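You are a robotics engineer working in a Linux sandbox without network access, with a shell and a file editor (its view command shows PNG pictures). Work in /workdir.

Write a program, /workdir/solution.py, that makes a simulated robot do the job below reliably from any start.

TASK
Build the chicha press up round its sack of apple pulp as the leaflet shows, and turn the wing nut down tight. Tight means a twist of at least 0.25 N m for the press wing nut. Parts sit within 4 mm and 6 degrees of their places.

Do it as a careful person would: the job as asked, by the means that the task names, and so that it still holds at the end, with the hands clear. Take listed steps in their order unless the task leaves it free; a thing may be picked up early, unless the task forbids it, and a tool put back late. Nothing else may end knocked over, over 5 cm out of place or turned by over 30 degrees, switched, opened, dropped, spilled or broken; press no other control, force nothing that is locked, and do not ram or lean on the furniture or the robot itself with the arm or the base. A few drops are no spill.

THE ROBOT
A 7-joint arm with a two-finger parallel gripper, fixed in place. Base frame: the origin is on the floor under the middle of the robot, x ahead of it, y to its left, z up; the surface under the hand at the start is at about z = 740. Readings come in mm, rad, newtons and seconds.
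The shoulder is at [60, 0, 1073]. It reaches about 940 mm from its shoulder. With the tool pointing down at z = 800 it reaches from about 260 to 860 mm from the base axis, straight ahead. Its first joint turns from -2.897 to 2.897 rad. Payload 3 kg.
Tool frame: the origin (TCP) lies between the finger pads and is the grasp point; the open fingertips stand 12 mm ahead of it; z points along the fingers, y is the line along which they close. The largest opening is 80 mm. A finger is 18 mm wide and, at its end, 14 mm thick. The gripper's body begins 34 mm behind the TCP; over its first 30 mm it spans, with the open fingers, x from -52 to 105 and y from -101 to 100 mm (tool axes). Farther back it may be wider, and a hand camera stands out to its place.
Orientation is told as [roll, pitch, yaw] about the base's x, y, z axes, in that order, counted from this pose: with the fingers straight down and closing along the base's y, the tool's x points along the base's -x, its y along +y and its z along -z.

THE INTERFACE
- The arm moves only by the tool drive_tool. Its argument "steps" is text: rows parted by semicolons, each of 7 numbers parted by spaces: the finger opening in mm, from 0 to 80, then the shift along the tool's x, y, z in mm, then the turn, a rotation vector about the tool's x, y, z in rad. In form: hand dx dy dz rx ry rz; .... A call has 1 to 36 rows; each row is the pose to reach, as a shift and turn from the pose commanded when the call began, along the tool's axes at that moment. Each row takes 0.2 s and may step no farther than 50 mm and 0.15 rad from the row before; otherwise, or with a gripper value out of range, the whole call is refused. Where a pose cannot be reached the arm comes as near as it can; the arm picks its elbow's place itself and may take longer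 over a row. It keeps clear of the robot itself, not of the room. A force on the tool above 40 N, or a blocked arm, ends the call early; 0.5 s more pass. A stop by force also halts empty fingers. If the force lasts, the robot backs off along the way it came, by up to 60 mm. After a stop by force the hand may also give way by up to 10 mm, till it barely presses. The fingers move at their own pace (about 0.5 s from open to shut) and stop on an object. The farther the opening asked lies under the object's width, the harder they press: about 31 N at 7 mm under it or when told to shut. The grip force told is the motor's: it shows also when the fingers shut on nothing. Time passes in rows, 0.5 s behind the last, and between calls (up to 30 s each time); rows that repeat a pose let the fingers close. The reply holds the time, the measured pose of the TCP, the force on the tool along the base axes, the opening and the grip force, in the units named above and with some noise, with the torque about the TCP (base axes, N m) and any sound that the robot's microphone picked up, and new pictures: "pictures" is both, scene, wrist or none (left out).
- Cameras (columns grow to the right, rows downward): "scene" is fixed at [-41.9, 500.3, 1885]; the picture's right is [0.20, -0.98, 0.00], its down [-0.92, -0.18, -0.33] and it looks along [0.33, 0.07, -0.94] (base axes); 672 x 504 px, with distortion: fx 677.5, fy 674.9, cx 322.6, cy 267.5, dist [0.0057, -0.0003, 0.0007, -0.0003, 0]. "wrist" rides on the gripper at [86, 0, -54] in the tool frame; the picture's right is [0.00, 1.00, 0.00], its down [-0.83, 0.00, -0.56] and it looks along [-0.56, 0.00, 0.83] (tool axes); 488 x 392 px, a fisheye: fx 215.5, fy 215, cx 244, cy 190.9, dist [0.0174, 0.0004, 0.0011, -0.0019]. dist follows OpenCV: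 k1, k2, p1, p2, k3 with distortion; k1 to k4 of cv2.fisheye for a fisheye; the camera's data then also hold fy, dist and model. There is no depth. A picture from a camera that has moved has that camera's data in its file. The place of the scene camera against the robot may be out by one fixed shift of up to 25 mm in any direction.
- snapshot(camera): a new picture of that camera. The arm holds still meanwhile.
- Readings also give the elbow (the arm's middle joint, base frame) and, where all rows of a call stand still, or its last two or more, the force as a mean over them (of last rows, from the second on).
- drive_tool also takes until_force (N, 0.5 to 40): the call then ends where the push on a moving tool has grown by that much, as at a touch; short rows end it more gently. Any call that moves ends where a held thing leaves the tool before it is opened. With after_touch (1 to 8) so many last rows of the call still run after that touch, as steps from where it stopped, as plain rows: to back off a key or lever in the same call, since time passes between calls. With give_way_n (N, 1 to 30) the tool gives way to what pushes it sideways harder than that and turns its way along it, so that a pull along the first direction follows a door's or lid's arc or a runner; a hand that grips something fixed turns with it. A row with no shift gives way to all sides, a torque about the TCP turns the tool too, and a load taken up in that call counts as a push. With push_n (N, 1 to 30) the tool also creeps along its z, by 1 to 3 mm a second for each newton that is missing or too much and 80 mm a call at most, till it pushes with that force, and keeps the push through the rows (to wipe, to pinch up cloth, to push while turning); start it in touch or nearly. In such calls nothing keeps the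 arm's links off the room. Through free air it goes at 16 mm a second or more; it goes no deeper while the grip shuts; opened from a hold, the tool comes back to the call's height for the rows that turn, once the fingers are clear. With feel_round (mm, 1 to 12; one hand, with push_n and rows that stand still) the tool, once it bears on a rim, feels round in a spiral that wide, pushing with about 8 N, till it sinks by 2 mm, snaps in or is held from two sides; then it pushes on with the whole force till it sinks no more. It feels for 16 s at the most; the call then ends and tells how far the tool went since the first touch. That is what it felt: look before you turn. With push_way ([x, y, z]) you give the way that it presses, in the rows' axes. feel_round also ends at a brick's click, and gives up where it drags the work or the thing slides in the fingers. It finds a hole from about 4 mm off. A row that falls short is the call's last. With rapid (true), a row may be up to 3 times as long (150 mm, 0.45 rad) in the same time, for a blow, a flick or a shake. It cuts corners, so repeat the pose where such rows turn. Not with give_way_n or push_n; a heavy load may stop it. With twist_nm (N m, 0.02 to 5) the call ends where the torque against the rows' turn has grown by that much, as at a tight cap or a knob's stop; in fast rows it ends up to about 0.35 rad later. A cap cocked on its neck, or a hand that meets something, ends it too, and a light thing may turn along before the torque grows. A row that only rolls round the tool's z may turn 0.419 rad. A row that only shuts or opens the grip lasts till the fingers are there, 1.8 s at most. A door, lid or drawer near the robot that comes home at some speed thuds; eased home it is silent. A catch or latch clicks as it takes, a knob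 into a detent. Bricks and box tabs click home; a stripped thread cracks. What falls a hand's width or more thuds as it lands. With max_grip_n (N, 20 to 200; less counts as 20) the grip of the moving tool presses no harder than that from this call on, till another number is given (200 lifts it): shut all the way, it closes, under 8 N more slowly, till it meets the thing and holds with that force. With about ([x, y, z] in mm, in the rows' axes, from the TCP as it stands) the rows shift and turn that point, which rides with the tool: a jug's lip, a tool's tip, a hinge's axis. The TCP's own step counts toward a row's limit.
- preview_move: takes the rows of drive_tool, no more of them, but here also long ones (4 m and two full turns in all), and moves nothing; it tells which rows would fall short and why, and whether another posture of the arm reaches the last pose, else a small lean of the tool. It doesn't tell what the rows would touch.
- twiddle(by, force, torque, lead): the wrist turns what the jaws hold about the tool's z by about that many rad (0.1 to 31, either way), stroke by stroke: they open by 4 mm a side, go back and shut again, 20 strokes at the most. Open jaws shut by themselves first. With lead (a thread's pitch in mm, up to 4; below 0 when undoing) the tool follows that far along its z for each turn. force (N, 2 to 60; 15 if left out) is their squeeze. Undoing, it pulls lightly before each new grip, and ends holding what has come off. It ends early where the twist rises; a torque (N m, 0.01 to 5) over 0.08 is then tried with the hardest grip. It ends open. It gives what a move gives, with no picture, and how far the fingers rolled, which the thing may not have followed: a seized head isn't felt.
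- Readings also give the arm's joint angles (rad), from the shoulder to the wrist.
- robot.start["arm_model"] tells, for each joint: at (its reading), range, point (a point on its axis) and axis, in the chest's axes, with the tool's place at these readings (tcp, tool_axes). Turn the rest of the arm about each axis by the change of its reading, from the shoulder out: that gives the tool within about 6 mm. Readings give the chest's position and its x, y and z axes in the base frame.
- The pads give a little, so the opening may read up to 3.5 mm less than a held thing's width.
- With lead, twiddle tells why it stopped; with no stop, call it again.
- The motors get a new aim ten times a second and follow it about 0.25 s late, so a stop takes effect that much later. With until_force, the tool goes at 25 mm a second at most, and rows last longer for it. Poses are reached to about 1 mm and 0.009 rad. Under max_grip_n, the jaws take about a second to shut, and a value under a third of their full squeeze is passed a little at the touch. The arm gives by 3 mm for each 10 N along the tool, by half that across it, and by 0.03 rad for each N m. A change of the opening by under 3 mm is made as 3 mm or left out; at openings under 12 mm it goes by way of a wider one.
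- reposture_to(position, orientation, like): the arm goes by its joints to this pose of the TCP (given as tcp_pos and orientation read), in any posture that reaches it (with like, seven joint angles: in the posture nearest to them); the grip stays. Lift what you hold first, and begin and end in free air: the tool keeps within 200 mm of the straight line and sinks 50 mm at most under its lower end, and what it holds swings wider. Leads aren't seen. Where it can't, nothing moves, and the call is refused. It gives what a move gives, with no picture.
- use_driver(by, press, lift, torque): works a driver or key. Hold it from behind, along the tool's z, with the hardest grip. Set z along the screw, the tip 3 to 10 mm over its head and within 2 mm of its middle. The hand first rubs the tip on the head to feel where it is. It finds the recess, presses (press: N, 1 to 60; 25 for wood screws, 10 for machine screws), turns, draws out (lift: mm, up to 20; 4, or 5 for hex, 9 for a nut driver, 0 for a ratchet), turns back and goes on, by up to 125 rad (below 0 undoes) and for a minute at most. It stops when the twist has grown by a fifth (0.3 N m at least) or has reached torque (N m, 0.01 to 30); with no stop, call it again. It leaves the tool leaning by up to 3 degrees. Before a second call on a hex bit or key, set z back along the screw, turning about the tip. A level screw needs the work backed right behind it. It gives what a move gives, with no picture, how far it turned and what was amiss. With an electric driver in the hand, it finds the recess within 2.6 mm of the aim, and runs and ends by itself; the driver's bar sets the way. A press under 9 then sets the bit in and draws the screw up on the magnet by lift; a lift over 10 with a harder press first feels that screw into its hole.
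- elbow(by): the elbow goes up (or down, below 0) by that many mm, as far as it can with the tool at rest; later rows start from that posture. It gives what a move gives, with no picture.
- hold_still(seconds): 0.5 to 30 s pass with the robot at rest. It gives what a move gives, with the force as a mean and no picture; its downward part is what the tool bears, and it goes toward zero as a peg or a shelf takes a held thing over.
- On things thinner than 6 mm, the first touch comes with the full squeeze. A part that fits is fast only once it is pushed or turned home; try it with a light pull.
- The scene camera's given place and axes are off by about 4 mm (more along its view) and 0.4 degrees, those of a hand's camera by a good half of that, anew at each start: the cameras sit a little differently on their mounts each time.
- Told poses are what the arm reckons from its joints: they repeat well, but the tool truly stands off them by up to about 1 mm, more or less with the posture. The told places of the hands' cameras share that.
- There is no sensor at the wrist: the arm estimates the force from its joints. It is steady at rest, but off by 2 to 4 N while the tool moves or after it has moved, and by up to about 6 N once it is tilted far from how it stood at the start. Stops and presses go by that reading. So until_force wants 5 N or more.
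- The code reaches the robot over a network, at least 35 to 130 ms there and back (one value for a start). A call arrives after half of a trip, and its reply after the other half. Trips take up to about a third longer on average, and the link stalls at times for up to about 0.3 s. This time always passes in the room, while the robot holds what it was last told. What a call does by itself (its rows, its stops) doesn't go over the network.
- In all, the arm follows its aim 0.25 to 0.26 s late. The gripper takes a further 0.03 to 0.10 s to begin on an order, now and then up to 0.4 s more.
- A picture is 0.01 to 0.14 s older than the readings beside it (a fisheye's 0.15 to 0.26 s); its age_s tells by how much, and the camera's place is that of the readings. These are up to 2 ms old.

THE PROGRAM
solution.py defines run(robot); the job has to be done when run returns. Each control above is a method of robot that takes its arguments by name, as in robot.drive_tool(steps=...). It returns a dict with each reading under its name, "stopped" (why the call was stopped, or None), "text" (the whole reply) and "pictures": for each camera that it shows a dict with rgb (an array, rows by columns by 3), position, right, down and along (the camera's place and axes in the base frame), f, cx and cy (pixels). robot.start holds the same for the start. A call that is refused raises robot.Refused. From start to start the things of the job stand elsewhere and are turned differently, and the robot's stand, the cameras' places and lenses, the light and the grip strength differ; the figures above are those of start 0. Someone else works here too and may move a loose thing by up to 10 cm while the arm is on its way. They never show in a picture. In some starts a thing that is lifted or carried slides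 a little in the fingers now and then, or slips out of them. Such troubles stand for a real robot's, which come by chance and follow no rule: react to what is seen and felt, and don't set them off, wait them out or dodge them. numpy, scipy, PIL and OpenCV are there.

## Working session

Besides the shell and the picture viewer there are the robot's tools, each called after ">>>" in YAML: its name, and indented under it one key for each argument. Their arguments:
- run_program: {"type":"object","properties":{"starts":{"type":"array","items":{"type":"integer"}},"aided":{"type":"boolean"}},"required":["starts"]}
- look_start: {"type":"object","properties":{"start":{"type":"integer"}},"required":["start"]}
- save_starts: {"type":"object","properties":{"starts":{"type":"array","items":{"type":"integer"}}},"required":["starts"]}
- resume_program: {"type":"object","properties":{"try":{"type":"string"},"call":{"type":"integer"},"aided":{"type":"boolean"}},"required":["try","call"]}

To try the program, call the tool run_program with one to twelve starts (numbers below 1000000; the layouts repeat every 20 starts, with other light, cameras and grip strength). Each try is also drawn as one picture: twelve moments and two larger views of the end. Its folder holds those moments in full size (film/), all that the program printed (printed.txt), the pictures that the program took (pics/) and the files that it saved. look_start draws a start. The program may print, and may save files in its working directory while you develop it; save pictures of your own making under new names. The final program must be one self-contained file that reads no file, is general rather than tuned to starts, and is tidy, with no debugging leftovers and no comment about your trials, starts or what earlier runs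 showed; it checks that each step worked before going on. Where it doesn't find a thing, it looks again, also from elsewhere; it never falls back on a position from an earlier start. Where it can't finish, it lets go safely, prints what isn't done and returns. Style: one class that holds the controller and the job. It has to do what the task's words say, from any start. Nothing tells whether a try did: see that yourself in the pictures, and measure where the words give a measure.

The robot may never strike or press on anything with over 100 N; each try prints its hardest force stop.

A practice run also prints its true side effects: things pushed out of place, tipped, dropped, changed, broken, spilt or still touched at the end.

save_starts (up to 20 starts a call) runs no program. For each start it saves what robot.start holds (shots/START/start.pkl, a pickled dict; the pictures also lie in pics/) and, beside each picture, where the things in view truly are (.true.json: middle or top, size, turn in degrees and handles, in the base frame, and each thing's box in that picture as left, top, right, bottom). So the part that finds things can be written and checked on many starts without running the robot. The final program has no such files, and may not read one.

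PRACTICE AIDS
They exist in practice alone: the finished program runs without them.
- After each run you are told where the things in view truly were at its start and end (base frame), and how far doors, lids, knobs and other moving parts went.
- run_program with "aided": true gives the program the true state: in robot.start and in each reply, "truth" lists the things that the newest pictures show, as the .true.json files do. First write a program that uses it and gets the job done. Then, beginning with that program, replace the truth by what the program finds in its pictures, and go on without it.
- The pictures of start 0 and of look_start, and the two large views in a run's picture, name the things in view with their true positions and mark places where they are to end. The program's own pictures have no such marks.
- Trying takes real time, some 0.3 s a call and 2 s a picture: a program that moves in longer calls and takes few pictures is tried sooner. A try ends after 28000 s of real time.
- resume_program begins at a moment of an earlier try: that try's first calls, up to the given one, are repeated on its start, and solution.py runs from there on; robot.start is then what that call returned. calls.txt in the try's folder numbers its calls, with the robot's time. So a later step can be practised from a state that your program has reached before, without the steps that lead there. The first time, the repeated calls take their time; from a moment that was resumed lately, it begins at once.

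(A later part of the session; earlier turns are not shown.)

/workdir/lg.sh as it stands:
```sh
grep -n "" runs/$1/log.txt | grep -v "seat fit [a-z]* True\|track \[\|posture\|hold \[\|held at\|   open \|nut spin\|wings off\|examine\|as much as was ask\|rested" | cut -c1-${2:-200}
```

```bash
cd /workdir && for s in 62 66; do echo == $s; bash lg.sh 027_start$s 170 | grep -v "put True\|seated, calls 1 \|UNKNOWN" | head -75; done
```

```text
== 62
3:press [628.8 219.7 740. ] 180.0 mount [ 0.8  2.4 -4. ] call 33
4: inspect [ 504.5 -246.3  755.5] before: missing  | low [('plate', 0.53, array([ 505., -246.,  755.]))]
6:   -> missing  | low [] call 42
7:scanned, missing  | low [] call 42 cpu 32
8:PICK stave [643.7 351.5 797.5]  cost 2.4 w32 open 45 tilt 22/22 drop 0 call 42 t 109.6 cpu 35
20:PICK stave [697.5 338.5 797.5]  cost 5.6 w32 open 45 tilt 15/15 drop 13 call 61 t 143.2 cpu 39
31:PICK stave [584.7 353.8 797.5]  cost 5.6 w32 open 45 tilt 15/15 drop 13 call 83 t 182.1 cpu 43
42:PICK stave [497.  353.5 797.5]  cost 5.1 w32 open 45 tilt 8/8 drop 13 call 101 t 210.1 cpu 46
53:PICK stave [411.  342.4 797.5]  cost 5.1 w32 open 45 tilt 8/8 drop 13 call 120 t 241.6 cpu 49
64:PICK stave [405.8 425.6 797.5]  cost 5.1 w32 open 45 tilt 8/8 drop 13 call 137 t 271.1 cpu 52
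75:PICK stave [768.5 495.4 797.5]  cost 7.9 w32 open 45 tilt 30/30 drop 11 call 158 t 306.7 cpu 53
86:PICK stave [696.4 569.2 797.5]  cost 8.6 w11 open 24 tilt 45/45 drop 0 call 177 t 338.8 cpu 55
96: survey press 197
107:   -> press: open 9 missing  | low [] call 207
108:   seated, calls 11  true [('stave', array([ 1.6,  0.6, -0.5]), 126.0, 0)]
109:PICK stave [562.8 596.2 797.5]  cost 5.1 w32 open 45 tilt 8/8 drop 13 call 207 t 392.4 cpu 60
120:PICK stave [402.7 531.6 797.5]  cost 5.1 w32 open 45 tilt 8/8 drop 13 call 226 t 429.0 cpu 65
134:PICK hoop [ 861.5 -137.7  749.5]  cost 5.9 w18 open 31 tilt 40/40 drop 1 call 246 t 469.6 cpu 68
144:   hoop off [-1.7  0.2  0. ] call 277  true [(' hoop', array([ 0.9,  0.1, -0.5]), -138.0, 0)]
145:PICK plate [ 551.7 -107.6  755.5]  cost 4.9 w18 open 31 tilt 4/4 drop 0 call 277 t 529.3 cpu 72
157:PICK plate [ 505.1 -244.9  755.5]  cost 4.4 w18 open 31 tilt 4/4 drop 0 call 294 t 558.7 cpu 74
169:   seat fit plate False [ 2.6 -0.5 -0.8] [ 0.2  0.8 -0.1] edges 0.72 
170: survey press 320
178:   -> press: open 4 missing  | low [] call 330
179:   seated, calls 11  true [('plate', array([ 3.2, -0.8, -0.5]), -90.0, 0)]
182:PICK block [473.2 116.  762.5]  cost 0.0 w22 open 35 tilt 0/0 drop 0 call 332 t 627.6 cpu 79
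194:PICK block [799.7 230.7 762.5] park cost 3.5 w22 open 35 tilt 0/0 drop 0 call 349 t 656.0 cpu 85
203:PICK block [528.8 -60.3 762.5]  cost 0.5 w22 open 35 tilt 0/0 drop 0 call 364 t 683.8 cpu 86
215:PICK washer [757.3  49.7 746. ]  cost 1.0 w56 open 69 tilt 10/10 drop 0 call 384 t 711.7 cpu 88
226:PICK nut [648.3 -55.9 754. ]  cost 0.0 w36 open 49 tilt 0/0 drop 0 call 403 t 742.7 cpu 89
236: survey press 419
244:   -> press: open 0 missing  | low [] call 429
245:   seated, calls 11  true []
253:     call 450 drive_tool stopped in row 9: the torque grew by the amount asked; the commanded p [] F [0.8, 1.0, 0.3]
269:     call 490 drive_tool stopped in row 27: the torque grew by the amount asked; the commanded  [] F [0.9, 1.5, -0.6]
738:TIGHT 1002 1474.8
744:   seat fit nut False [ 0.4  0.3 -0.2] [-0.2 -0.1  0.9] edges 0.36  true [('asher', array([  0.2,   0.3, -21.9]), -171.0, 0)]
747:END 1013 1494.1 cpu 103
== 66
1:press [580.3 269.7 740. ] 179.9 mount [ 1.9  1.5 -1. ] call 33
2: inspect [ 403.6 -115.9  755.5] before: missing  | low [('plate', 0.52, array([ 404., -116.,  755.]))]
3:   -> missing  | low [] call 42
4:scanned, missing  | low [] call 42 cpu 33
5:PICK stave [659.  157.5 797.5]  cost 1.7 w32 open 45 tilt 22/22 drop 0 call 42 t 111.4 cpu 35
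17:PICK stave [674.3 378.6 797.5]  cost 5.6 w32 open 45 tilt 15/15 drop 13 call 65 t 160.4 cpu 39
28:PICK stave [724.4 301.6 797.5]  cost 5.1 w32 open 45 tilt 8/8 drop 13 call 83 t 195.8 cpu 43
39:PICK stave [718.  339.5 797.5]  cost 5.1 w32 open 45 tilt 8/8 drop 13 call 100 t 227.4 cpu 46
50:PICK stave [647.4 129.8 797.5]  cost 5.1 w32 open 45 tilt 8/8 drop 13 call 121 t 267.5 cpu 49
61:PICK stave [466.4 397.8 797.5]  cost 5.1 w32 open 45 tilt 8/8 drop 13 call 139 t 299.8 cpu 53
72:PICK stave [370.2 301.4 797.5]  cost 5.1 w32 open 45 tilt 8/8 drop 13 call 158 t 334.2 cpu 56
83:PICK stave [384.1 516.9 797.5]  cost 5.1 w32 open 45 tilt 8/8 drop 13 call 176 t 363.1 cpu 60
94:PICK stave [466.3 609.9 797.5]  cost 5.1 w32 open 45 tilt 8/8 drop 13 call 194 t 395.9 cpu 64
105:PICK stave [396.3 622.2 797.5]  cost 5.1 w32 open 45 tilt 8/8 drop 13 call 212 t 428.7 cpu 68
116:PICK hoop [ 647.2 -195.1  749.5]  cost 5.8 w18 open 31 tilt 40/40 drop 1 call 231 t 465.0 cpu 71
126:   hoop off [-1.2 -0.1  0. ] call 258  true [(' hoop', array([-0. ,  0.5,  0.5]), 61.0, 0)]
127:PICK plate [463.7  45.  755.5]  cost 4.4 w18 open 31 tilt 4/4 drop 0 call 258 t 518.0 cpu 75
139:PICK plate [ 403.6 -115.9  755.5]  cost 4.4 w18 open 31 tilt 4/4 drop 0 call 276 t 556.0 cpu 77
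152:PICK block [800.7 299.1 762.5]  cost 0.4 w22 open 35 tilt 0/0 drop 0 call 293 t 589.9 cpu 78
163:PICK block [628.2 -33.8 762.5]  cost 0.5 w22 open 35 tilt 0/0 drop 0 call 313 t 623.7 cpu 80
174:PICK washer [642.1  68.5 746. ]  cost 0.4 w56 open 69 tilt 0/0 drop 0 call 332 t 652.7 cpu 81
185:PICK nut [560.2  64.1 754. ]  cost 0.0 w36 open 49 tilt 0/0 drop 0 call 352 t 688.5 cpu 83
195: survey press 371
197:   seat fit block False [3.3 0.4 0.7] [ 0.4 -0.2 -0.1] edges 0.69  true [(' hoop', array([ -1.3,  21.3, -12.5]), 61.0, 0), ('block', array([ 3.7,  0.3, -0.5]), 90.0, 
203:   -> press: open 1 missing  | low [('block', 0.68, array([584., 249., 912.]))] call 381
204:  !! check_seats a block does not sit in its place | call 381
205:  !! check_seats a block does not sit in its place | call 381
225:     call 439 drive_tool stopped in row 5: the torque grew by the amount asked; the commanded p [] F [2.1, 0.7, -0.1]
773:TIGHT 1040 1553.4
779:   seat fit nut False [-0.4 -0.1 -0. ] [-0.1 -0.  -2.6] edges 0.57  true [('asher', array([  0.7,   0.3, -21.7]), 68.0, 0)]
782:END 1051 1573.4 cpu 107
```

```bash
cd /workdir && sed -n '226,345p' runs/027_start62/log.txt | cut -c1-170
```

```text
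PICK nut [648.3 -55.9 754. ]  cost 0.0 w36 open 49 tilt 0/0 drop 0 call 403 t 742.7 cpu 89
   track [-0.5  2.4  0. ] [0.  0.  0.3] rate 0.69  true []
   track [-0.1  0.3  0. ] [-0.  -0.  -0.1] rate 0.68  true []
   hold [ 1.1 -0.  -1.1] [-0.  -0.3  0.4] rate 0.76 call 412  true []
   held at 35.9 joints [-0.5  0.6  0.4  2.  -0.4  0.6 -1.9]
   hold [ 0.1 -0.  -0.1] [0.  0.2 0. ] rate 0.64 call 414  true []
     call 415 drive_tool stopped in row 10: the force on the tool changed by as much as was ask [] F [1.3, 2.8, -3.1]
  nut spin 2.08 False call 416 t 767.5 z 232.9 yaw -0.508 q7 0.94 F [2.3, 6.1, 2.1] T [-0.29, -0.01, -0.04] w 35.9
   open 41 at [630.8 219.5 972.9] F [2.3, 6.1, 2.1] call 416
   put True call 418  true []
 survey press 419
   (posture) [-0.7  0.1  0.7 -0.  -0.3  0.   0.2] 428
   examine [] 429
   seat fit block True [-0.8  0.1  0.3] [ 0.3  0.7 -0.1] edges 0.70  true [(' hoop', array([ -0.8, -20.7, -13.5]), -138.0, 0), ('block', array([ 0.2,  0.3, -0.5]), 90.0, 
   seat fit block True [-0.  -0.2  0.4] [0.1 0.5 0.2] edges 0.72  true [('block', array([ 1.2, -0.7, -0.5]), 90.0, 0)]
   seat fit nut True [-0.7  0.1  0.9] [0.4 0.3 0.3] edges 0.64  true []
   seat fit hoop True [-1.8  0.2  1. ] [-0.1  0.3 -0.5] edges 0.82  true [(' hoop', array([-0.8,  0.3, -0.5]), -138.0, 0), ('block', array([ 0.2, 21.3, 12.5]), 90.0, 0)]
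   seat fit washer True [-0.6 -0.   2.1] [ 0.4  0.5 -0. ] edges 0.75  true [('asher', array([0.2, 0.3, 0. ]), -171.0, 0)]
   -> press: open 0 missing  | low [] call 429
   seated, calls 11  true []
  wings off 0.03 z 218.0 -> 218.6 yaw -0.546
  nut spin 3.10 False call 434 t 801.1 z 235.8 yaw -0.508 q7 0.93 F [4.8, 4.6, 6.0] T [-0.32, -0.27, 0.1] w 35.9
   open 50 at [629.3 220.4 975.8] F [4.8, 4.6, 6.0] call 434
  wings off 0.04 z 217.4 -> 217.5 yaw 2.677
  nut spin 3.22 False call 442 t 821.5 z 234.1 yaw -0.543 q7 0.93 F [4.1, 5.2, 4.9] T [-0.11, -0.1, 0.19] w 35.9
   open 50 at [629.7 219.9 974.1] F [4.1, 5.2, 4.9] call 442
  wings off 0.01 z 216.5 -> 216.2 yaw -0.547
     call 450 drive_tool stopped in row 9: the torque grew by the amount asked; the commanded p [] F [0.8, 1.0, 0.3]
  nut spin 3.18 True call 450 t 839.1 z 234.5 yaw 1.695 q7 -1.27 F [0.8, 1.0, 0.3] T [-0.18, -0.05, 0.17] w 35.9
   open 50 at [629.5 220.9 974.5] F [0.8, 1.0, 0.3] call 450
  wings off 0.03 z 216.0 -> 217.1 yaw -1.419
  nut spin 2.32 False call 457 t 851.1 z 234.4 yaw -0.593 q7 0.95 F [6.3, 2.5, 4.4] T [-0.38, 0.02, 0.05] w 35.9
   open 50 at [629.  220.3 974.4] F [6.3, 2.5, 4.4] call 457
  wings off 0.01 z 216.7 -> 215.4 yaw 2.536
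  nut spin 3.13 False call 465 t 872.9 z 232.0 yaw -0.600 q7 0.95 F [5.2, 3.2, 5.7] T [-0.21, 0.01, 0.15] w 35.9
   open 50 at [629.4 220.5 972. ] F [5.2, 3.2, 5.7] call 465
  wings off 0.02 z 214.1 -> 214.6 yaw -0.612
  nut spin 3.15 False call 473 t 893.2 z 231.9 yaw -0.614 q7 0.95 F [5.2, 2.8, 6.5] T [-0.2, 0.33, -0.12] w 35.9
   open 50 at [630.2 219.8 971.9] F [5.2, 2.8, 6.5] call 473
  wings off 0.01 z 213.5 -> 213.7 yaw 2.527
  nut spin 3.15 False call 481 t 912.9 z 230.5 yaw -0.616 q7 0.94 F [7.1, 6.2, 4.2] T [-0.36, -0.17, 0.15] w 35.9
   open 50 at [630.1 219.6 970.5] F [7.1, 6.2, 4.2] call 481
  wings off 0.00 z 212.4 -> 213.1 yaw -0.617
     call 490 drive_tool stopped in row 27: the torque grew by the amount asked; the commanded  [] F [0.9, 1.5, -0.6]
  nut spin 3.16 True call 490 t 937.2 z 230.5 yaw -0.490 q7 0.81 F [0.9, 1.5, -0.6] T [-0.09, -0.13, 0.13] w 35.9
   open 50 at [629.9 219.7 970.5] F [0.9, 1.5, -0.6] call 490
  wings off 0.00 z 212.2 -> 212.5 yaw 2.654
  nut spin 0.04 False call 498 t 949.9 z 230.9 yaw 1.663 q7 -1.29 F [0.6, -0.3, -0.1] T [-0.15, -0.17, 0.08] w 69.8
  nut spin 0.04 False call 499 t 950.9 z 230.9 yaw 1.626 q7 -1.25 F [0.4, 0.1, -0.8] T [-0.18, -0.12, 0.01] w 69.8
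  nut spin 0.04 False call 500 t 951.8 z 231.0 yaw 1.585 q7 -1.21 F [-0.1, 0.6, -0.8] T [-0.23, -0.2, -0.02] w 69.8
  nut spin 0.04 False call 501 t 952.8 z 231.0 yaw 1.546 q7 -1.18 F [-0.1, 0.7, -0.5] T [-0.24, -0.14, -0.08] w 69.8
  nut spin 0.04 False call 502 t 953.7 z 231.0 yaw 1.506 q7 -1.14 F [0.6, 1.6, -1.2] T [-0.17, -0.08, -0.06] w 69.8
  nut spin 0.04 False call 503 t 954.6 z 231.1 yaw 1.468 q7 -1.10 F [-0.7, 0.3, -1.6] T [-0.07, -0.24, -0.03] w 69.8
  nut spin 0.04 False call 504 t 955.6 z 231.1 yaw 1.428 q7 -1.06 F [-0.4, 1.1, -1.7] T [-0.07, -0.13, -0.07] w 69.8
  nut spin 0.04 False call 505 t 956.5 z 231.1 yaw 1.382 q7 -1.02 F [1.7, 0.8, -2.8] T [-0.13, -0.06, 0.03] w 69.8
  nut spin 0.04 False call 506 t 957.5 z 231.1 yaw 1.344 q7 -0.98 F [1.7, 1.4, -1.8] T [-0.17, -0.05, -0.04] w 69.8
  nut spin 0.04 False call 507 t 958.5 z 231.1 yaw 1.307 q7 -0.94 F [1.7, 1.5, -1.5] T [-0.24, 0.08, -0.04] w 69.8
  nut spin 0.04 False call 508 t 959.4 z 231.1 yaw 1.267 q7 -0.91 F [1.8, 1.8, -1.1] T [-0.23, 0.03, 0.07] w 69.8
  nut spin 0.04 False call 509 t 960.4 z 231.1 yaw 1.221 q7 -0.86 F [1.0, 1.1, -0.9] T [-0.2, -0.02, 0.06] w 69.8
  nut spin 0.04 False call 510 t 961.3 z 231.0 yaw 1.187 q7 -0.83 F [0.6, 1.4, -1.0] T [-0.17, -0.05, 0.13] w 69.8
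  nut spin 0.04 False call 511 t 962.3 z 231.0 yaw 1.148 q7 -0.79 F [1.7, 0.5, -1.5] T [-0.08, 0.07, 0.14] w 69.8
  nut spin 0.04 False call 512 t 963.2 z 231.0 yaw 1.108 q7 -0.75 F [1.5, -0.1, -0.8] T [0.1, -0.02, 0.08] w 69.8
  nut spin 0.04 False call 513 t 964.2 z 230.8 yaw 1.063 q7 -0.71 F [1.0, 0.6, 0.0] T [0.0, 0.01, -0.06] w 69.8
  nut spin 0.04 False call 514 t 965.1 z 230.8 yaw 1.026 q7 -0.67 F [1.0, 0.9, -0.1] T [-0.03, -0.1, -0.05] w 69.8
  nut spin 0.04 False call 515 t 966.1 z 230.8 yaw 0.983 q7 -0.63 F [1.3, 0.5, 0.1] T [0.0, 0.08, -0.03] w 69.8
  nut spin 0.04 False call 516 t 967.0 z 230.6 yaw 0.946 q7 -0.59 F [0.9, 1.3, 0.2] T [-0.1, -0.02, 0.01] w 69.8
  nut spin 0.04 False call 517 t 968.0 z 230.6 yaw 0.904 q7 -0.55 F [0.8, 1.6, 0.5] T [-0.18, 0.0, 0.09] w 69.8
  nut spin 0.04 False call 518 t 968.9 z 230.8 yaw 0.867 q7 -0.52 F [0.9, 1.8, 0.3] T [-0.21, 0.07, 0.13] w 69.8
  nut spin 0.04 False call 519 t 969.9 z 230.9 yaw 0.826 q7 -0.47 F [1.0, 0.4, 0.1] T [-0.08, 0.1, 0.0] w 69.8
  nut spin 0.04 False call 520 t 970.8 z 230.8 yaw 0.786 q7 -0.43 F [1.3, 0.9, 0.3] T [-0.12, 0.05, -0.04] w 69.8
  nut spin 0.04 False call 521 t 971.8 z 230.8 yaw 0.749 q7 -0.40 F [2.6, 1.1, -0.4] T [-0.15, 0.2, -0.02] w 69.8
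  nut spin 0.04 False call 522 t 972.7 z 230.8 yaw 0.707 q7 -0.36 F [2.2, 1.5, -0.9] T [-0.22, 0.21, -0.1] w 69.8
  nut spin 0.04 False call 523 t 973.6 z 230.7 yaw 0.669 q7 -0.34 F [2.3, 0.3, -1.5] T [-0.19, 0.31, -0.06] w 69.8
  nut spin 0.04 False call 524 t 974.6 z 230.7 yaw 0.630 q7 -0.29 F [2.3, 1.0, -1.3] T [-0.15, 0.14, -0.02] w 69.8
  nut spin 0.04 False call 525 t 975.5 z 230.7 yaw 0.590 q7 -0.26 F [2.8, 1.1, -1.1] T [-0.13, 0.12, 0.06] w 69.8
  nut spin 0.04 False call 526 t 976.5 z 230.6 yaw 0.544 q7 -0.21 F [1.0, 1.4, -1.7] T [-0.3, 0.04, 0.04] w 69.8
  nut spin 0.04 False call 527 t 977.5 z 230.6 yaw 0.505 q7 -0.18 F [0.1, 0.1, -0.8] T [-0.07, -0.12, -0.03] w 69.8
  nut spin 0.04 False call 528 t 978.4 z 230.7 yaw 0.466 q7 -0.14 F [1.5, 0.2, -0.4] T [-0.16, -0.17, 0.13] w 69.8
  nut spin 0.04 False call 529 t 979.4 z 230.7 yaw 0.426 q7 -0.10 F [0.6, 0.8, -0.4] T [-0.23, -0.2, 0.09] w 69.8
  nut spin 0.04 False call 530 t 980.3 z 230.7 yaw 0.386 q7 -0.06 F [1.1, 0.0, -0.9] T [-0.15, -0.1, 0.05] w 69.8
  nut spin 0.04 False call 531 t 981.2 z 230.7 yaw 0.349 q7 -0.03 F [0.5, 0.1, -0.1] T [-0.17, -0.18, 0.05] w 69.8
  nut spin 0.04 False call 532 t 982.2 z 230.7 yaw 0.309 q7 0.01 F [-0.8, 0.6, -0.7] T [-0.23, -0.14, 0.02] w 69.8
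  nut spin 0.04 False call 533 t 983.1 z 230.7 yaw 0.270 q7 0.05 F [-0.8, 0.8, -0.6] T [-0.24, -0.13, -0.07] w 69.8
  nut spin 0.04 False call 534 t 984.1 z 230.7 yaw 0.223 q7 0.10 F [-0.4, 0.6, -0.6] T [-0.16, -0.12, -0.15] w 69.8
  nut spin 0.04 False call 535 t 985.1 z 230.7 yaw 0.188 q7 0.13 F [-0.9, 0.6, -0.3] T [-0.12, -0.22, -0.22] w 69.8
  nut spin -0.15 False call 536 t 986.4 z 230.7 yaw 0.337 q7 -0.01 F [-1.0, -0.3, -0.8] T [-0.1, -0.08, -0.15] w 69.8
   open 70 at [629.3 219.3 970.7] F [-1.0, -0.3, -0.8] call 536
  wings off 1.27 z 212.5 -> 212.2 yaw 1.380
  nut spin 0.04 False call 542 t 993.4 z 230.4 yaw 0.396 q7 -0.06 F [0.3, 1.1, 1.2] T [-0.07, -0.01, 0.1] w 69.8
  nut spin 0.04 False call 543 t 994.3 z 230.4 yaw 0.356 q7 -0.02 F [0.1, 0.5, 1.2] T [-0.09, -0.05, 0.08] w 69.8
  nut spin 0.04 False call 544 t 995.3 z 230.4 yaw 0.318 q7 0.02 F [-0.1, 0.8, 0.1] T [-0.19, 0.02, -0.05] w 69.8
  nut spin 0.04 False call 545 t 996.2 z 230.4 yaw 0.276 q7 0.06 F [-0.2, 0.7, 0.5] T [-0.05, 0.07, -0.04] w 69.8
  nut spin 0.04 False call 546 t 997.2 z 230.5 yaw 0.238 q7 0.10 F [-0.3, 0.8, -0.5] T [-0.03, -0.06, -0.09] w 69.8
  nut spin 0.04 False call 547 t 998.1 z 230.6 yaw 0.196 q7 0.14 F [0.0, 0.9, -0.1] T [-0.12, -0.04, -0.11] w 69.8
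  nut spin 0.04 False call 548 t 999.1 z 230.6 yaw 0.154 q7 0.18 F [-0.6, 0.4, -0.6] T [0.01, -0.07, -0.09] w 69.8
  nut spin 0.04 False call 549 t 1000.0 z 230.5 yaw 0.112 q7 0.22 F [1.1, 0.2, -0.8] T [-0.05, -0.02, 0.02] w 69.8
  nut spin 0.04 False call 550 t 1001.0 z 230.4 yaw 0.080 q7 0.25 F [0.7, 0.5, -0.1] T [-0.1, -0.1, 0.0] w 69.8
  nut spin 0.04 False call 551 t 1001.9 z 230.4 yaw 0.037 q7 0.29 F [-0.4, 0.6, -0.5] T [-0.16, -0.24, 0.1] w 69.8
  nut spin 0.04 False call 552 t 1002.9 z 230.3 yaw -0.005 q7 0.33 F [-1.5, 0.9, -1.6] T [-0.07, -0.13, 0.01] w 69.8
  nut spin 0.04 False call 553 t 1003.8 z 230.4 yaw -0.049 q7 0.38 F [-1.2, 1.4, -1.1] T [-0.12, -0.11, 0.04] w 69.8
  nut spin 0.04 False call 554 t 1004.8 z 230.4 yaw -0.084 q7 0.41 F [-1.0, 0.6, -1.6] T [-0.08, -0.13, 0.04] w 69.8
  nut spin 0.04 False call 555 t 1005.7 z 230.4 yaw -0.124 q7 0.45 F [-1.2, 0.7, -1.6] T [-0.01, -0.17, -0.01] w 69.8
  nut spin 0.04 False call 556 t 1006.6 z 230.4 yaw -0.166 q7 0.49 F [-1.5, 0.5, -1.8] T [0.05, -0.12, 0.0] w 69.8
  nut spin 0.04 False call 557 t 1007.6 z 230.4 yaw -0.204 q7 0.53 F [-0.9, 0.8, -1.2] T [0.0, -0.12, -0.04] w 69.8
  nut spin 0.04 False call 558 t 1008.5 z 230.4 yaw -0.248 q7 0.57 F [-0.7, 0.6, -1.6] T [0.02, -0.07, -0.03] w 69.8
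  nut spin 0.04 False call 559 t 1009.5 z 230.4 yaw -0.285 q7 0.61 F [-0.8, 0.5, -1.5] T [0.0, -0.07, -0.13] w 69.8
  nut spin 0.04 False call 560 t 1010.5 z 230.3 yaw -0.324 q7 0.64 F [-0.7, 0.4, -1.1] T [0.08, -0.05, -0.1] w 69.8
  nut spin 0.04 False call 561 t 1011.4 z 230.3 yaw -0.363 q7 0.68 F [-0.3, 0.4, -0.5] T [0.01, -0.1, -0.08] w 69.8
  nut spin 0.04 False call 562 t 1012.4 z 230.3 yaw -0.408 q7 0.72 F [0.0, 0.6, -0.6] T [-0.05, -0.01, -0.02] w 69.8
  nut spin 0.04 False call 563 t 1013.3 z 230.3 yaw -0.445 q7 0.76 F [-0.1, 0.3, -1.2] T [0.0, -0.08, -0.15] w 69.8
  nut spin 0.04 False call 564 t 1014.2 z 230.3 yaw -0.483 q7 0.80 F [-0.2, 0.7, -0.8] T [-0.04, -0.13, -0.11] w 69.8
  nut spin 0.04 False call 565 t 1015.2 z 230.3 yaw -0.524 q7 0.84 F [0.2, 1.4, -1.1] T [-0.2, -0.05, -0.12] w 69.8
  nut spin 0.04 False call 566 t 1016.1 z 230.3 yaw -0.560 q7 0.87 F [0.9, 0.7, -1.3] T [-0.17, 0.06, -0.15] w 69.8
  nut spin 0.04 False call 567 t 1017.1 z 230.3 yaw -0.608 q7 0.92 F [0.3, 0.8, -0.5] T [-0.07, 0.07, -0.18] w 69.8
  nut spin 0.04 False call 568 t 1018.0 z 230.3 yaw -0.642 q7 0.95 F [0.1, 1.4, -0.2] T [-0.21, 0.04, -0.15] w 69.8
  nut spin 0.04 False call 569 t 1019.0 z 230.3 yaw -0.681 q7 0.99 F [-0.3, 0.8, -0.4] T [-0.15, 0.04, -0.1] w 69.8
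  nut spin 0.04 False call 570 t 1019.9 z 230.3 yaw -0.721 q7 1.03 F [-0.2, 0.4, -1.1] T [-0.22, 0.07, -0.17] w 69.8
  nut spin 0.04 False call 571 t 1020.9 z 230.5 yaw -0.768 q7 1.07 F [0.4, 0.2, -0.4] T [-0.19, 0.07, -0.16] w 69.8
  nut spin 0.04 False call 572 t 1021.8 z 230.4 yaw -0.801 q7 1.11 F [0.3, 0.4, -0.6] T [-0.12, -0.01, -0.11] w 69.8
  nut spin 0.04 False call 573 t 1022.8 z 230.4 yaw -0.841 q7 1.15 F [-0.2, -0.3, -0.6] T [0.04, -0.02, -0.12] w 69.8
```

```bash
cd /workdir && sed -n '152,250p' runs/027_start66/log.txt | cut -c1-190; for s in 60 61 62 83 64 85 66 67 88 69 90 72; do echo $s $(grep -c "nut spin 0.04" runs/027_start$s/log.txt) $(grep -c "wings off" runs/027_start$s/log.txt); done
```

```text
PICK block [800.7 299.1 762.5]  cost 0.4 w22 open 35 tilt 0/0 drop 0 call 293 t 589.9 cpu 78
   track [-0.6 -0.2  0. ] [ 0.  -0.  -0.7] rate 0.86  true [('block', array([-0. ,  0.1, -0.5]), -114.0, 0)]
   track [-0.1 -0.   0. ] [ 0.  -0.  -0.1] rate 0.87  true [('block', array([ 0.1,  0.1, -0.5]), -114.0, 0)]
   hold [-0.5 -0.  -0.7] [-0.  -0.6 -0.2] rate 0.84 call 303  true [('block', array([ 0.8,  0.3, -1. ]), -114.0, 1)]
   held at 21.1 joints [ 0.2  1.1  0.4  1.1 -0.4  1.1 -2.1]
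   hold [-0.1 -0.  -0.1] [0.1 0.4 0. ] rate 0.79 call 306  true [('block', array([-1.2, -0.2, -0.5]), 90.0, 0)]
   hold [ 0.1 -0.  -0. ] [-0.  0.  0.] rate 0.78 call 308  true [('block', array([-0.7,  0.4, -0.8]), 90.0, 0)]
   open 27 at [616.  290.7 936.2] F [1.8, 1.8, 4.8] call 310
   put True call 312  true [(' hoop', array([ -1.3, -20.7, -12.5]), 61.0, 0), ('block', array([-0.3,  0.3, -0.5]), 90.0, 0)]
   seat fit block True [-0.3  0.6  0.3] [-0.1  0.1 -0.1] edges 0.74 
   seated, calls 1  true [(' hoop', array([ -1.3, -20.7, -12.5]), 61.0, 0), ('block', array([-0.3,  0.3, -0.5]), 90.0, 0)]
PICK block [628.2 -33.8 762.5]  cost 0.5 w22 open 35 tilt 0/0 drop 0 call 313 t 623.7 cpu 80
   track [-0.6  1.4  0. ] [-0.   0.  -0.1] rate 0.75  true [('block', array([ 0.4, -0.6, -0.5]), -11.0, 0)]
   track [0.3 0.4 0. ] [-0.  0. -0.] rate 0.77  true [('block', array([ 0.1, -1. , -0.5]), -11.0, 0)]
   hold [-1.1 -0.  -0.6] [ 0.  -0.4  0.1] rate 0.81 call 322  true [('block', array([-0.3, -2.2, -0.5]), -11.0, 0)]
   held at 21.1 joints [-0.1  0.4 -0.   2.2  0.   0.6 -1.5]
   hold [-0.2  0.1 -0.4] [-0.3  1.2  0.1] rate 0.69 call 324  true [('block', array([ 2. ,  0.5, -1.2]), 89.0, 1)]
   hold [ 0.3 -0.   1.8] [ 0.2 -2.4 -0.1] rate 0.63 call 326  true [('block', array([ 2.6,  0.4, -0.2]), 90.0, 1)]
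   open 27 at [618.4 248.8 936.8] F [1.3, 1.9, 4.1] call 329
   put True call 331  true [(' hoop', array([ -1.3,  21.3, -12.5]), 61.0, 0), ('block', array([ 3.7,  0.3, -0.5]), 90.0, 0)]
   seat fit block True [ 1.4 -0.  -0.2] [ 0.8 -1.1  0.2] edges 0.69 
   seated, calls 1  true [(' hoop', array([ -1.3,  21.3, -12.5]), 61.0, 0), ('block', array([ 3.7,  0.3, -0.5]), 90.0, 0)]
PICK washer [642.1  68.5 746. ]  cost 0.4 w56 open 69 tilt 0/0 drop 0 call 332 t 652.7 cpu 81
   track [ 0.9 -0.1  0. ] [-0.   0.   0.3] rate 0.87  true [('asher', array([-0.9,  0.6, -0. ]), -39.0, 0)]
   track [ 0.3 -0.2  0. ] [-0.   0.   0.9] rate 0.88  true [('asher', array([-1.2,  0.8, -0. ]), -39.0, 0)]
   hold [ 1.  -0.  -0.6] [ 0.1 -0.6 -0. ] rate 0.66 call 344  true [('asher', array([-1.5,  0.4, -1.6]), -40.0, 0)]
   held at 54.7 joints [ 0.2  0.5 -0.   2.1  0.   0.5  0.7]
   hold [ 0.7 -0.  -0.6] [-0.1  0.2 -0. ] rate 0.65 call 347  true [('asher', array([-0.5,  0. , -1.8]), 68.0, 1)]
     call 349 drive_tool stopped in row 18: the force on the tool changed by as much as was ask [] F [0.4, 2.5, -2.3]
   open 61 at [580.6 272.4 950.3] F [0.4, 2.5, -2.3] call 349
   put True call 351  true [('asher', array([-0.3,  0.3,  0. ]), 68.0, 0)]
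   seat fit washer True [-0.1 -0.1  1.9] [-0.2 -0.   0. ] edges 0.80 
   seated, calls 1  true [('asher', array([-0.3,  0.3,  0. ]), 68.0, 0)]
PICK nut [560.2  64.1 754. ]  cost 0.0 w36 open 49 tilt 0/0 drop 0 call 352 t 688.5 cpu 83
   track [-0.1  2.   0. ] [ 0.  -0.  -0.5] rate 0.67  true []
   track [0.1 0.3 0. ] [-0.  0.  0.] rate 0.64  true []
   hold [ 0.5  0.  -2.2] [ 0.1 -0.7 -0.4] rate 0.74 call 362  true []
   held at 35.7 joints [-0.1  0.4  0.2  2.4 -0.2  0.4 -1.2]
   hold [ 0.4 -0.  -0.2] [ 0.   0.3 -0.3] rate 0.69 call 364  true []
     call 367 drive_tool stopped in row 10: the force on the tool changed by as much as was ask [] F [1.0, 2.1, -1.4]
  nut spin 2.12 False call 368 t 716.1 z 232.5 yaw -0.452 q7 0.96 F [-4.3, 0.4, 3.7] T [0.16, 0.06, -0.03] w 35.7
   open 41 at [581.4 269.2 972.5] F [-4.3, 0.4, 3.7] call 368
   put True call 370  true []
 survey press 371
   examine [] 381
   seat fit block False [3.3 0.4 0.7] [ 0.4 -0.2 -0.1] edges 0.69  true [(' hoop', array([ -1.3,  21.3, -12.5]), 61.0, 0), ('block', array([ 3.7,  0.3, -0.5]), 90.0, 0)]
   seat fit block True [-0.5 -0.1  1. ] [-0.7  0.1  0. ] edges 0.60  true [(' hoop', array([ -1.3, -20.7, -12.5]), 61.0, 0), ('block', array([-0.3,  0.3, -0.5]), 90.0, 0)]
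   seat fit nut True [-0.4  0.   0.3] [-0.3 -0.1 -1.3] edges 0.64  true []
   seat fit hoop True [-1.3  0.1  1.2] [-0.3 -0.  -0.4] edges 0.79  true [(' hoop', array([-1.3,  0.3,  0.5]), 61.0, 0), ('block', array([-0.3, 21.3, 12.5]), 90.0, 0), ('block', array([  3.7
   seat fit washer True [0.3 0.3 2. ] [-0.2 -0.2  0. ] edges 0.77  true [('asher', array([-0.3,  0.3,  0. ]), 68.0, 0)]
   examine [('block', 14, False)] 381
   -> press: open 1 missing  | low [('block', 0.68, array([584., 249., 912.]))] call 381
  !! check_seats a block does not sit in its place | call 381
  !! check_seats a block does not sit in its place | call 381
  wings off 0.04 z 218.9 -> 219.5 yaw -0.480
  nut spin 3.13 False call 387 t 762.6 z 236.7 yaw -0.471 q7 0.97 F [-2.7, 0.7, 6.9] T [0.09, 0.17, -0.05] w 35.7
   open 50 at [579.6 270.1 976.7] F [-2.7, 0.7, 6.9] call 387
  wings off 0.06 z 218.4 -> 217.4 yaw 2.728
  nut spin 3.22 False call 397 t 785.7 z 234.4 yaw -0.492 q7 0.98 F [0.0, -1.1, 7.4] T [-0.06, 0.32, -0.08] w 35.7
   open 50 at [579.3 270.2 974.4] F [0.0, -1.1, 7.4] call 397
  wings off 0.02 z 216.4 -> 217.2 yaw -0.509
  nut spin 3.14 False call 405 t 809.0 z 234.4 yaw -0.506 q7 0.97 F [0.0, -1.2, 7.5] T [-0.03, 0.25, -0.15] w 35.7
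   open 50 at [580.2 269.7 974.4] F [0.0, -1.2, 7.5] call 405
  wings off 0.02 z 216.2 -> 215.7 yaw 2.622
  nut spin 3.14 False call 413 t 829.8 z 232.1 yaw -0.509 q7 0.97 F [-2.2, 3.3, 6.9] T [0.33, 0.12, -0.05] w 35.7
   open 50 at [579.8 269.8 972.1] F [-2.2, 3.3, 6.9] call 413
  wings off 0.01 z 214.7 -> 214.5 yaw -0.501
  nut spin 3.16 False call 421 t 850.8 z 231.8 yaw -0.524 q7 0.98 F [-2.0, 1.0, 3.1] T [0.46, -0.26, -0.07] w 35.7
   open 50 at [579.6 269.9 971.8] F [-2.0, 1.0, 3.1] call 421
  wings off 0.00 z 213.7 -> 214.4 yaw 2.618
  nut spin 3.14 False call 429 t 871.0 z 232.3 yaw -0.522 q7 0.97 F [-1.8, 0.2, 5.9] T [-0.23, -0.01, 0.07] w 35.7
   open 50 at [579.9 270.1 972.3] F [-1.8, 0.2, 5.9] call 429
  wings off 0.00 z 213.4 -> 212.6 yaw -0.518
     call 439 drive_tool stopped in row 5: the torque grew by the amount asked; the commanded p [] F [2.1, 0.7, -0.1]
  nut spin 3.16 True call 439 t 888.9 z 231.1 yaw 2.157 q7 -1.68 F [2.1, 0.7, -0.1] T [0.29, 0.22, -0.03] w 35.7
   open 50 at [580.3 269.4 971.1] F [2.1, 0.7, -0.1] call 439
  wings off 0.01 z 212.7 -> 212.8 yaw -0.994
  nut spin 0.04 False call 445 t 898.1 z 231.0 yaw 1.161 q7 -0.68 F [0.8, 0.7, 0.0] T [0.22, 0.02, 0.09] w 69.7
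  nut spin 0.04 False call 446 t 899.1 z 231.1 yaw 1.119 q7 -0.63 F [0.2, -0.1, -1.3] T [0.26, -0.06, -0.12] w 69.7
  nut spin 0.04 False call 447 t 900.1 z 231.1 yaw 1.079 q7 -0.59 F [0.8, 0.1, 0.5] T [0.09, 0.03, -0.12] w 69.7
  nut spin 0.04 False call 448 t 901.1 z 231.1 yaw 1.038 q7 -0.56 F [1.8, -0.2, -0.4] T [0.31, 0.1, -0.09] w 69.7
  nut spin 0.04 False call 449 t 902.1 z 230.7 yaw 0.995 q7 -0.52 F [0.9, 0.6, -2.4] T [0.07, 0.17, -0.15] w 70.0
  nut spin 0.04 False call 450 t 903.1 z 230.8 yaw 0.958 q7 -0.48 F [1.9, 1.8, -2.1] T [-0.02, 0.27, -0.02] w 70.0
  nut spin 0.04 False call 451 t 904.1 z 230.8 yaw 0.918 q7 -0.44 F [1.1, 2.1, 0.4] T [0.14, 0.0, -0.01] w 70.0
  nut spin 0.04 False call 452 t 905.1 z 230.8 yaw 0.878 q7 -0.40 F [1.2, 1.7, -0.3] T [0.15, 0.14, -0.07] w 70.0
  nut spin 0.04 False call 453 t 906.1 z 230.8 yaw 0.841 q7 -0.37 F [2.9, 1.4, 0.4] T [0.11, 0.28, -0.12] w 70.0
  nut spin 0.04 False call 454 t 907.1 z 230.8 yaw 0.797 q7 -0.32 F [1.5, -0.1, -1.4] T [0.14, 0.08, -0.1] w 70.0
  nut spin 0.04 False call 455 t 908.1 z 230.8 yaw 0.755 q7 -0.28 F [0.2, 0.4, -1.3] T [0.08, 0.0, -0.08] w 70.0
  nut spin 0.04 False call 456 t 909.1 z 230.8 yaw 0.719 q7 -0.25 F [1.3, 1.1, -0.9] T [-0.12, 0.19, -0.04] w 70.0
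  nut spin 0.04 False call 457 t 910.2 z 230.8 yaw 0.675 q7 -0.20 F [0.7, 0.7, -0.4] T [0.02, 0.05, -0.08] w 70.0
  nut spin 0.04 False call 458 t 911.2 z 230.8 yaw 0.641 q7 -0.17 F [-0.5, 0.5, -0.5] T [0.13, 0.1, -0.14] w 70.0
  nut spin 0.04 False call 459 t 912.2 z 230.7 yaw 0.602 q7 -0.13 F [1.0, 1.2, -0.5] T [0.22, 0.2, -0.24] w 70.0
  nut spin 0.04 False call 460 t 913.2 z 230.7 yaw 0.560 q7 -0.09 F [1.1, 2.6, -1.0] T [0.01, 0.24, -0.19] w 70.0
  nut spin 0.04 False call 461 t 914.2 z 230.7 yaw 0.520 q7 -0.05 F [1.4, 1.4, -0.4] T [0.2, 0.02, -0.16] w 70.0
  nut spin 0.04 False call 462 t 915.2 z 230.7 yaw 0.480 q7 -0.01 F [1.7, 1.4, -2.3] T [0.11, 0.2, -0.05] w 70.0
  nut spin 0.04 False call 463 t 916.2 z 230.7 yaw 0.438 q7 0.03 F [0.4, 2.9, -1.5] T [0.1, 0.11, -0.08] w 70.0
  nut spin 0.04 False call 464 t 917.2 z 230.7 yaw 0.398 q7 0.07 F [0.2, 1.6, -0.9] T [0.36, 0.06, 0.02] w 70.0
  nut spin 0.04 False call 465 t 918.2 z 230.7 yaw 0.360 q7 0.10 F [0.7, 0.9, -1.3] T [0.33, -0.05, -0.22] w 70.0
  nut spin 0.04 False call 466 t 919.2 z 230.7 yaw 0.321 q7 0.14 F [0.5, 0.1, -1.5] T [0.21, 0.12, -0.04] w 70.0
60 0 0
61 11 14
62 430 20
83 12 13
64 207 16
85 10 13
66 502 21
67 11 13
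88 0 0
69 519 20
90 517 20
72 10 13
```

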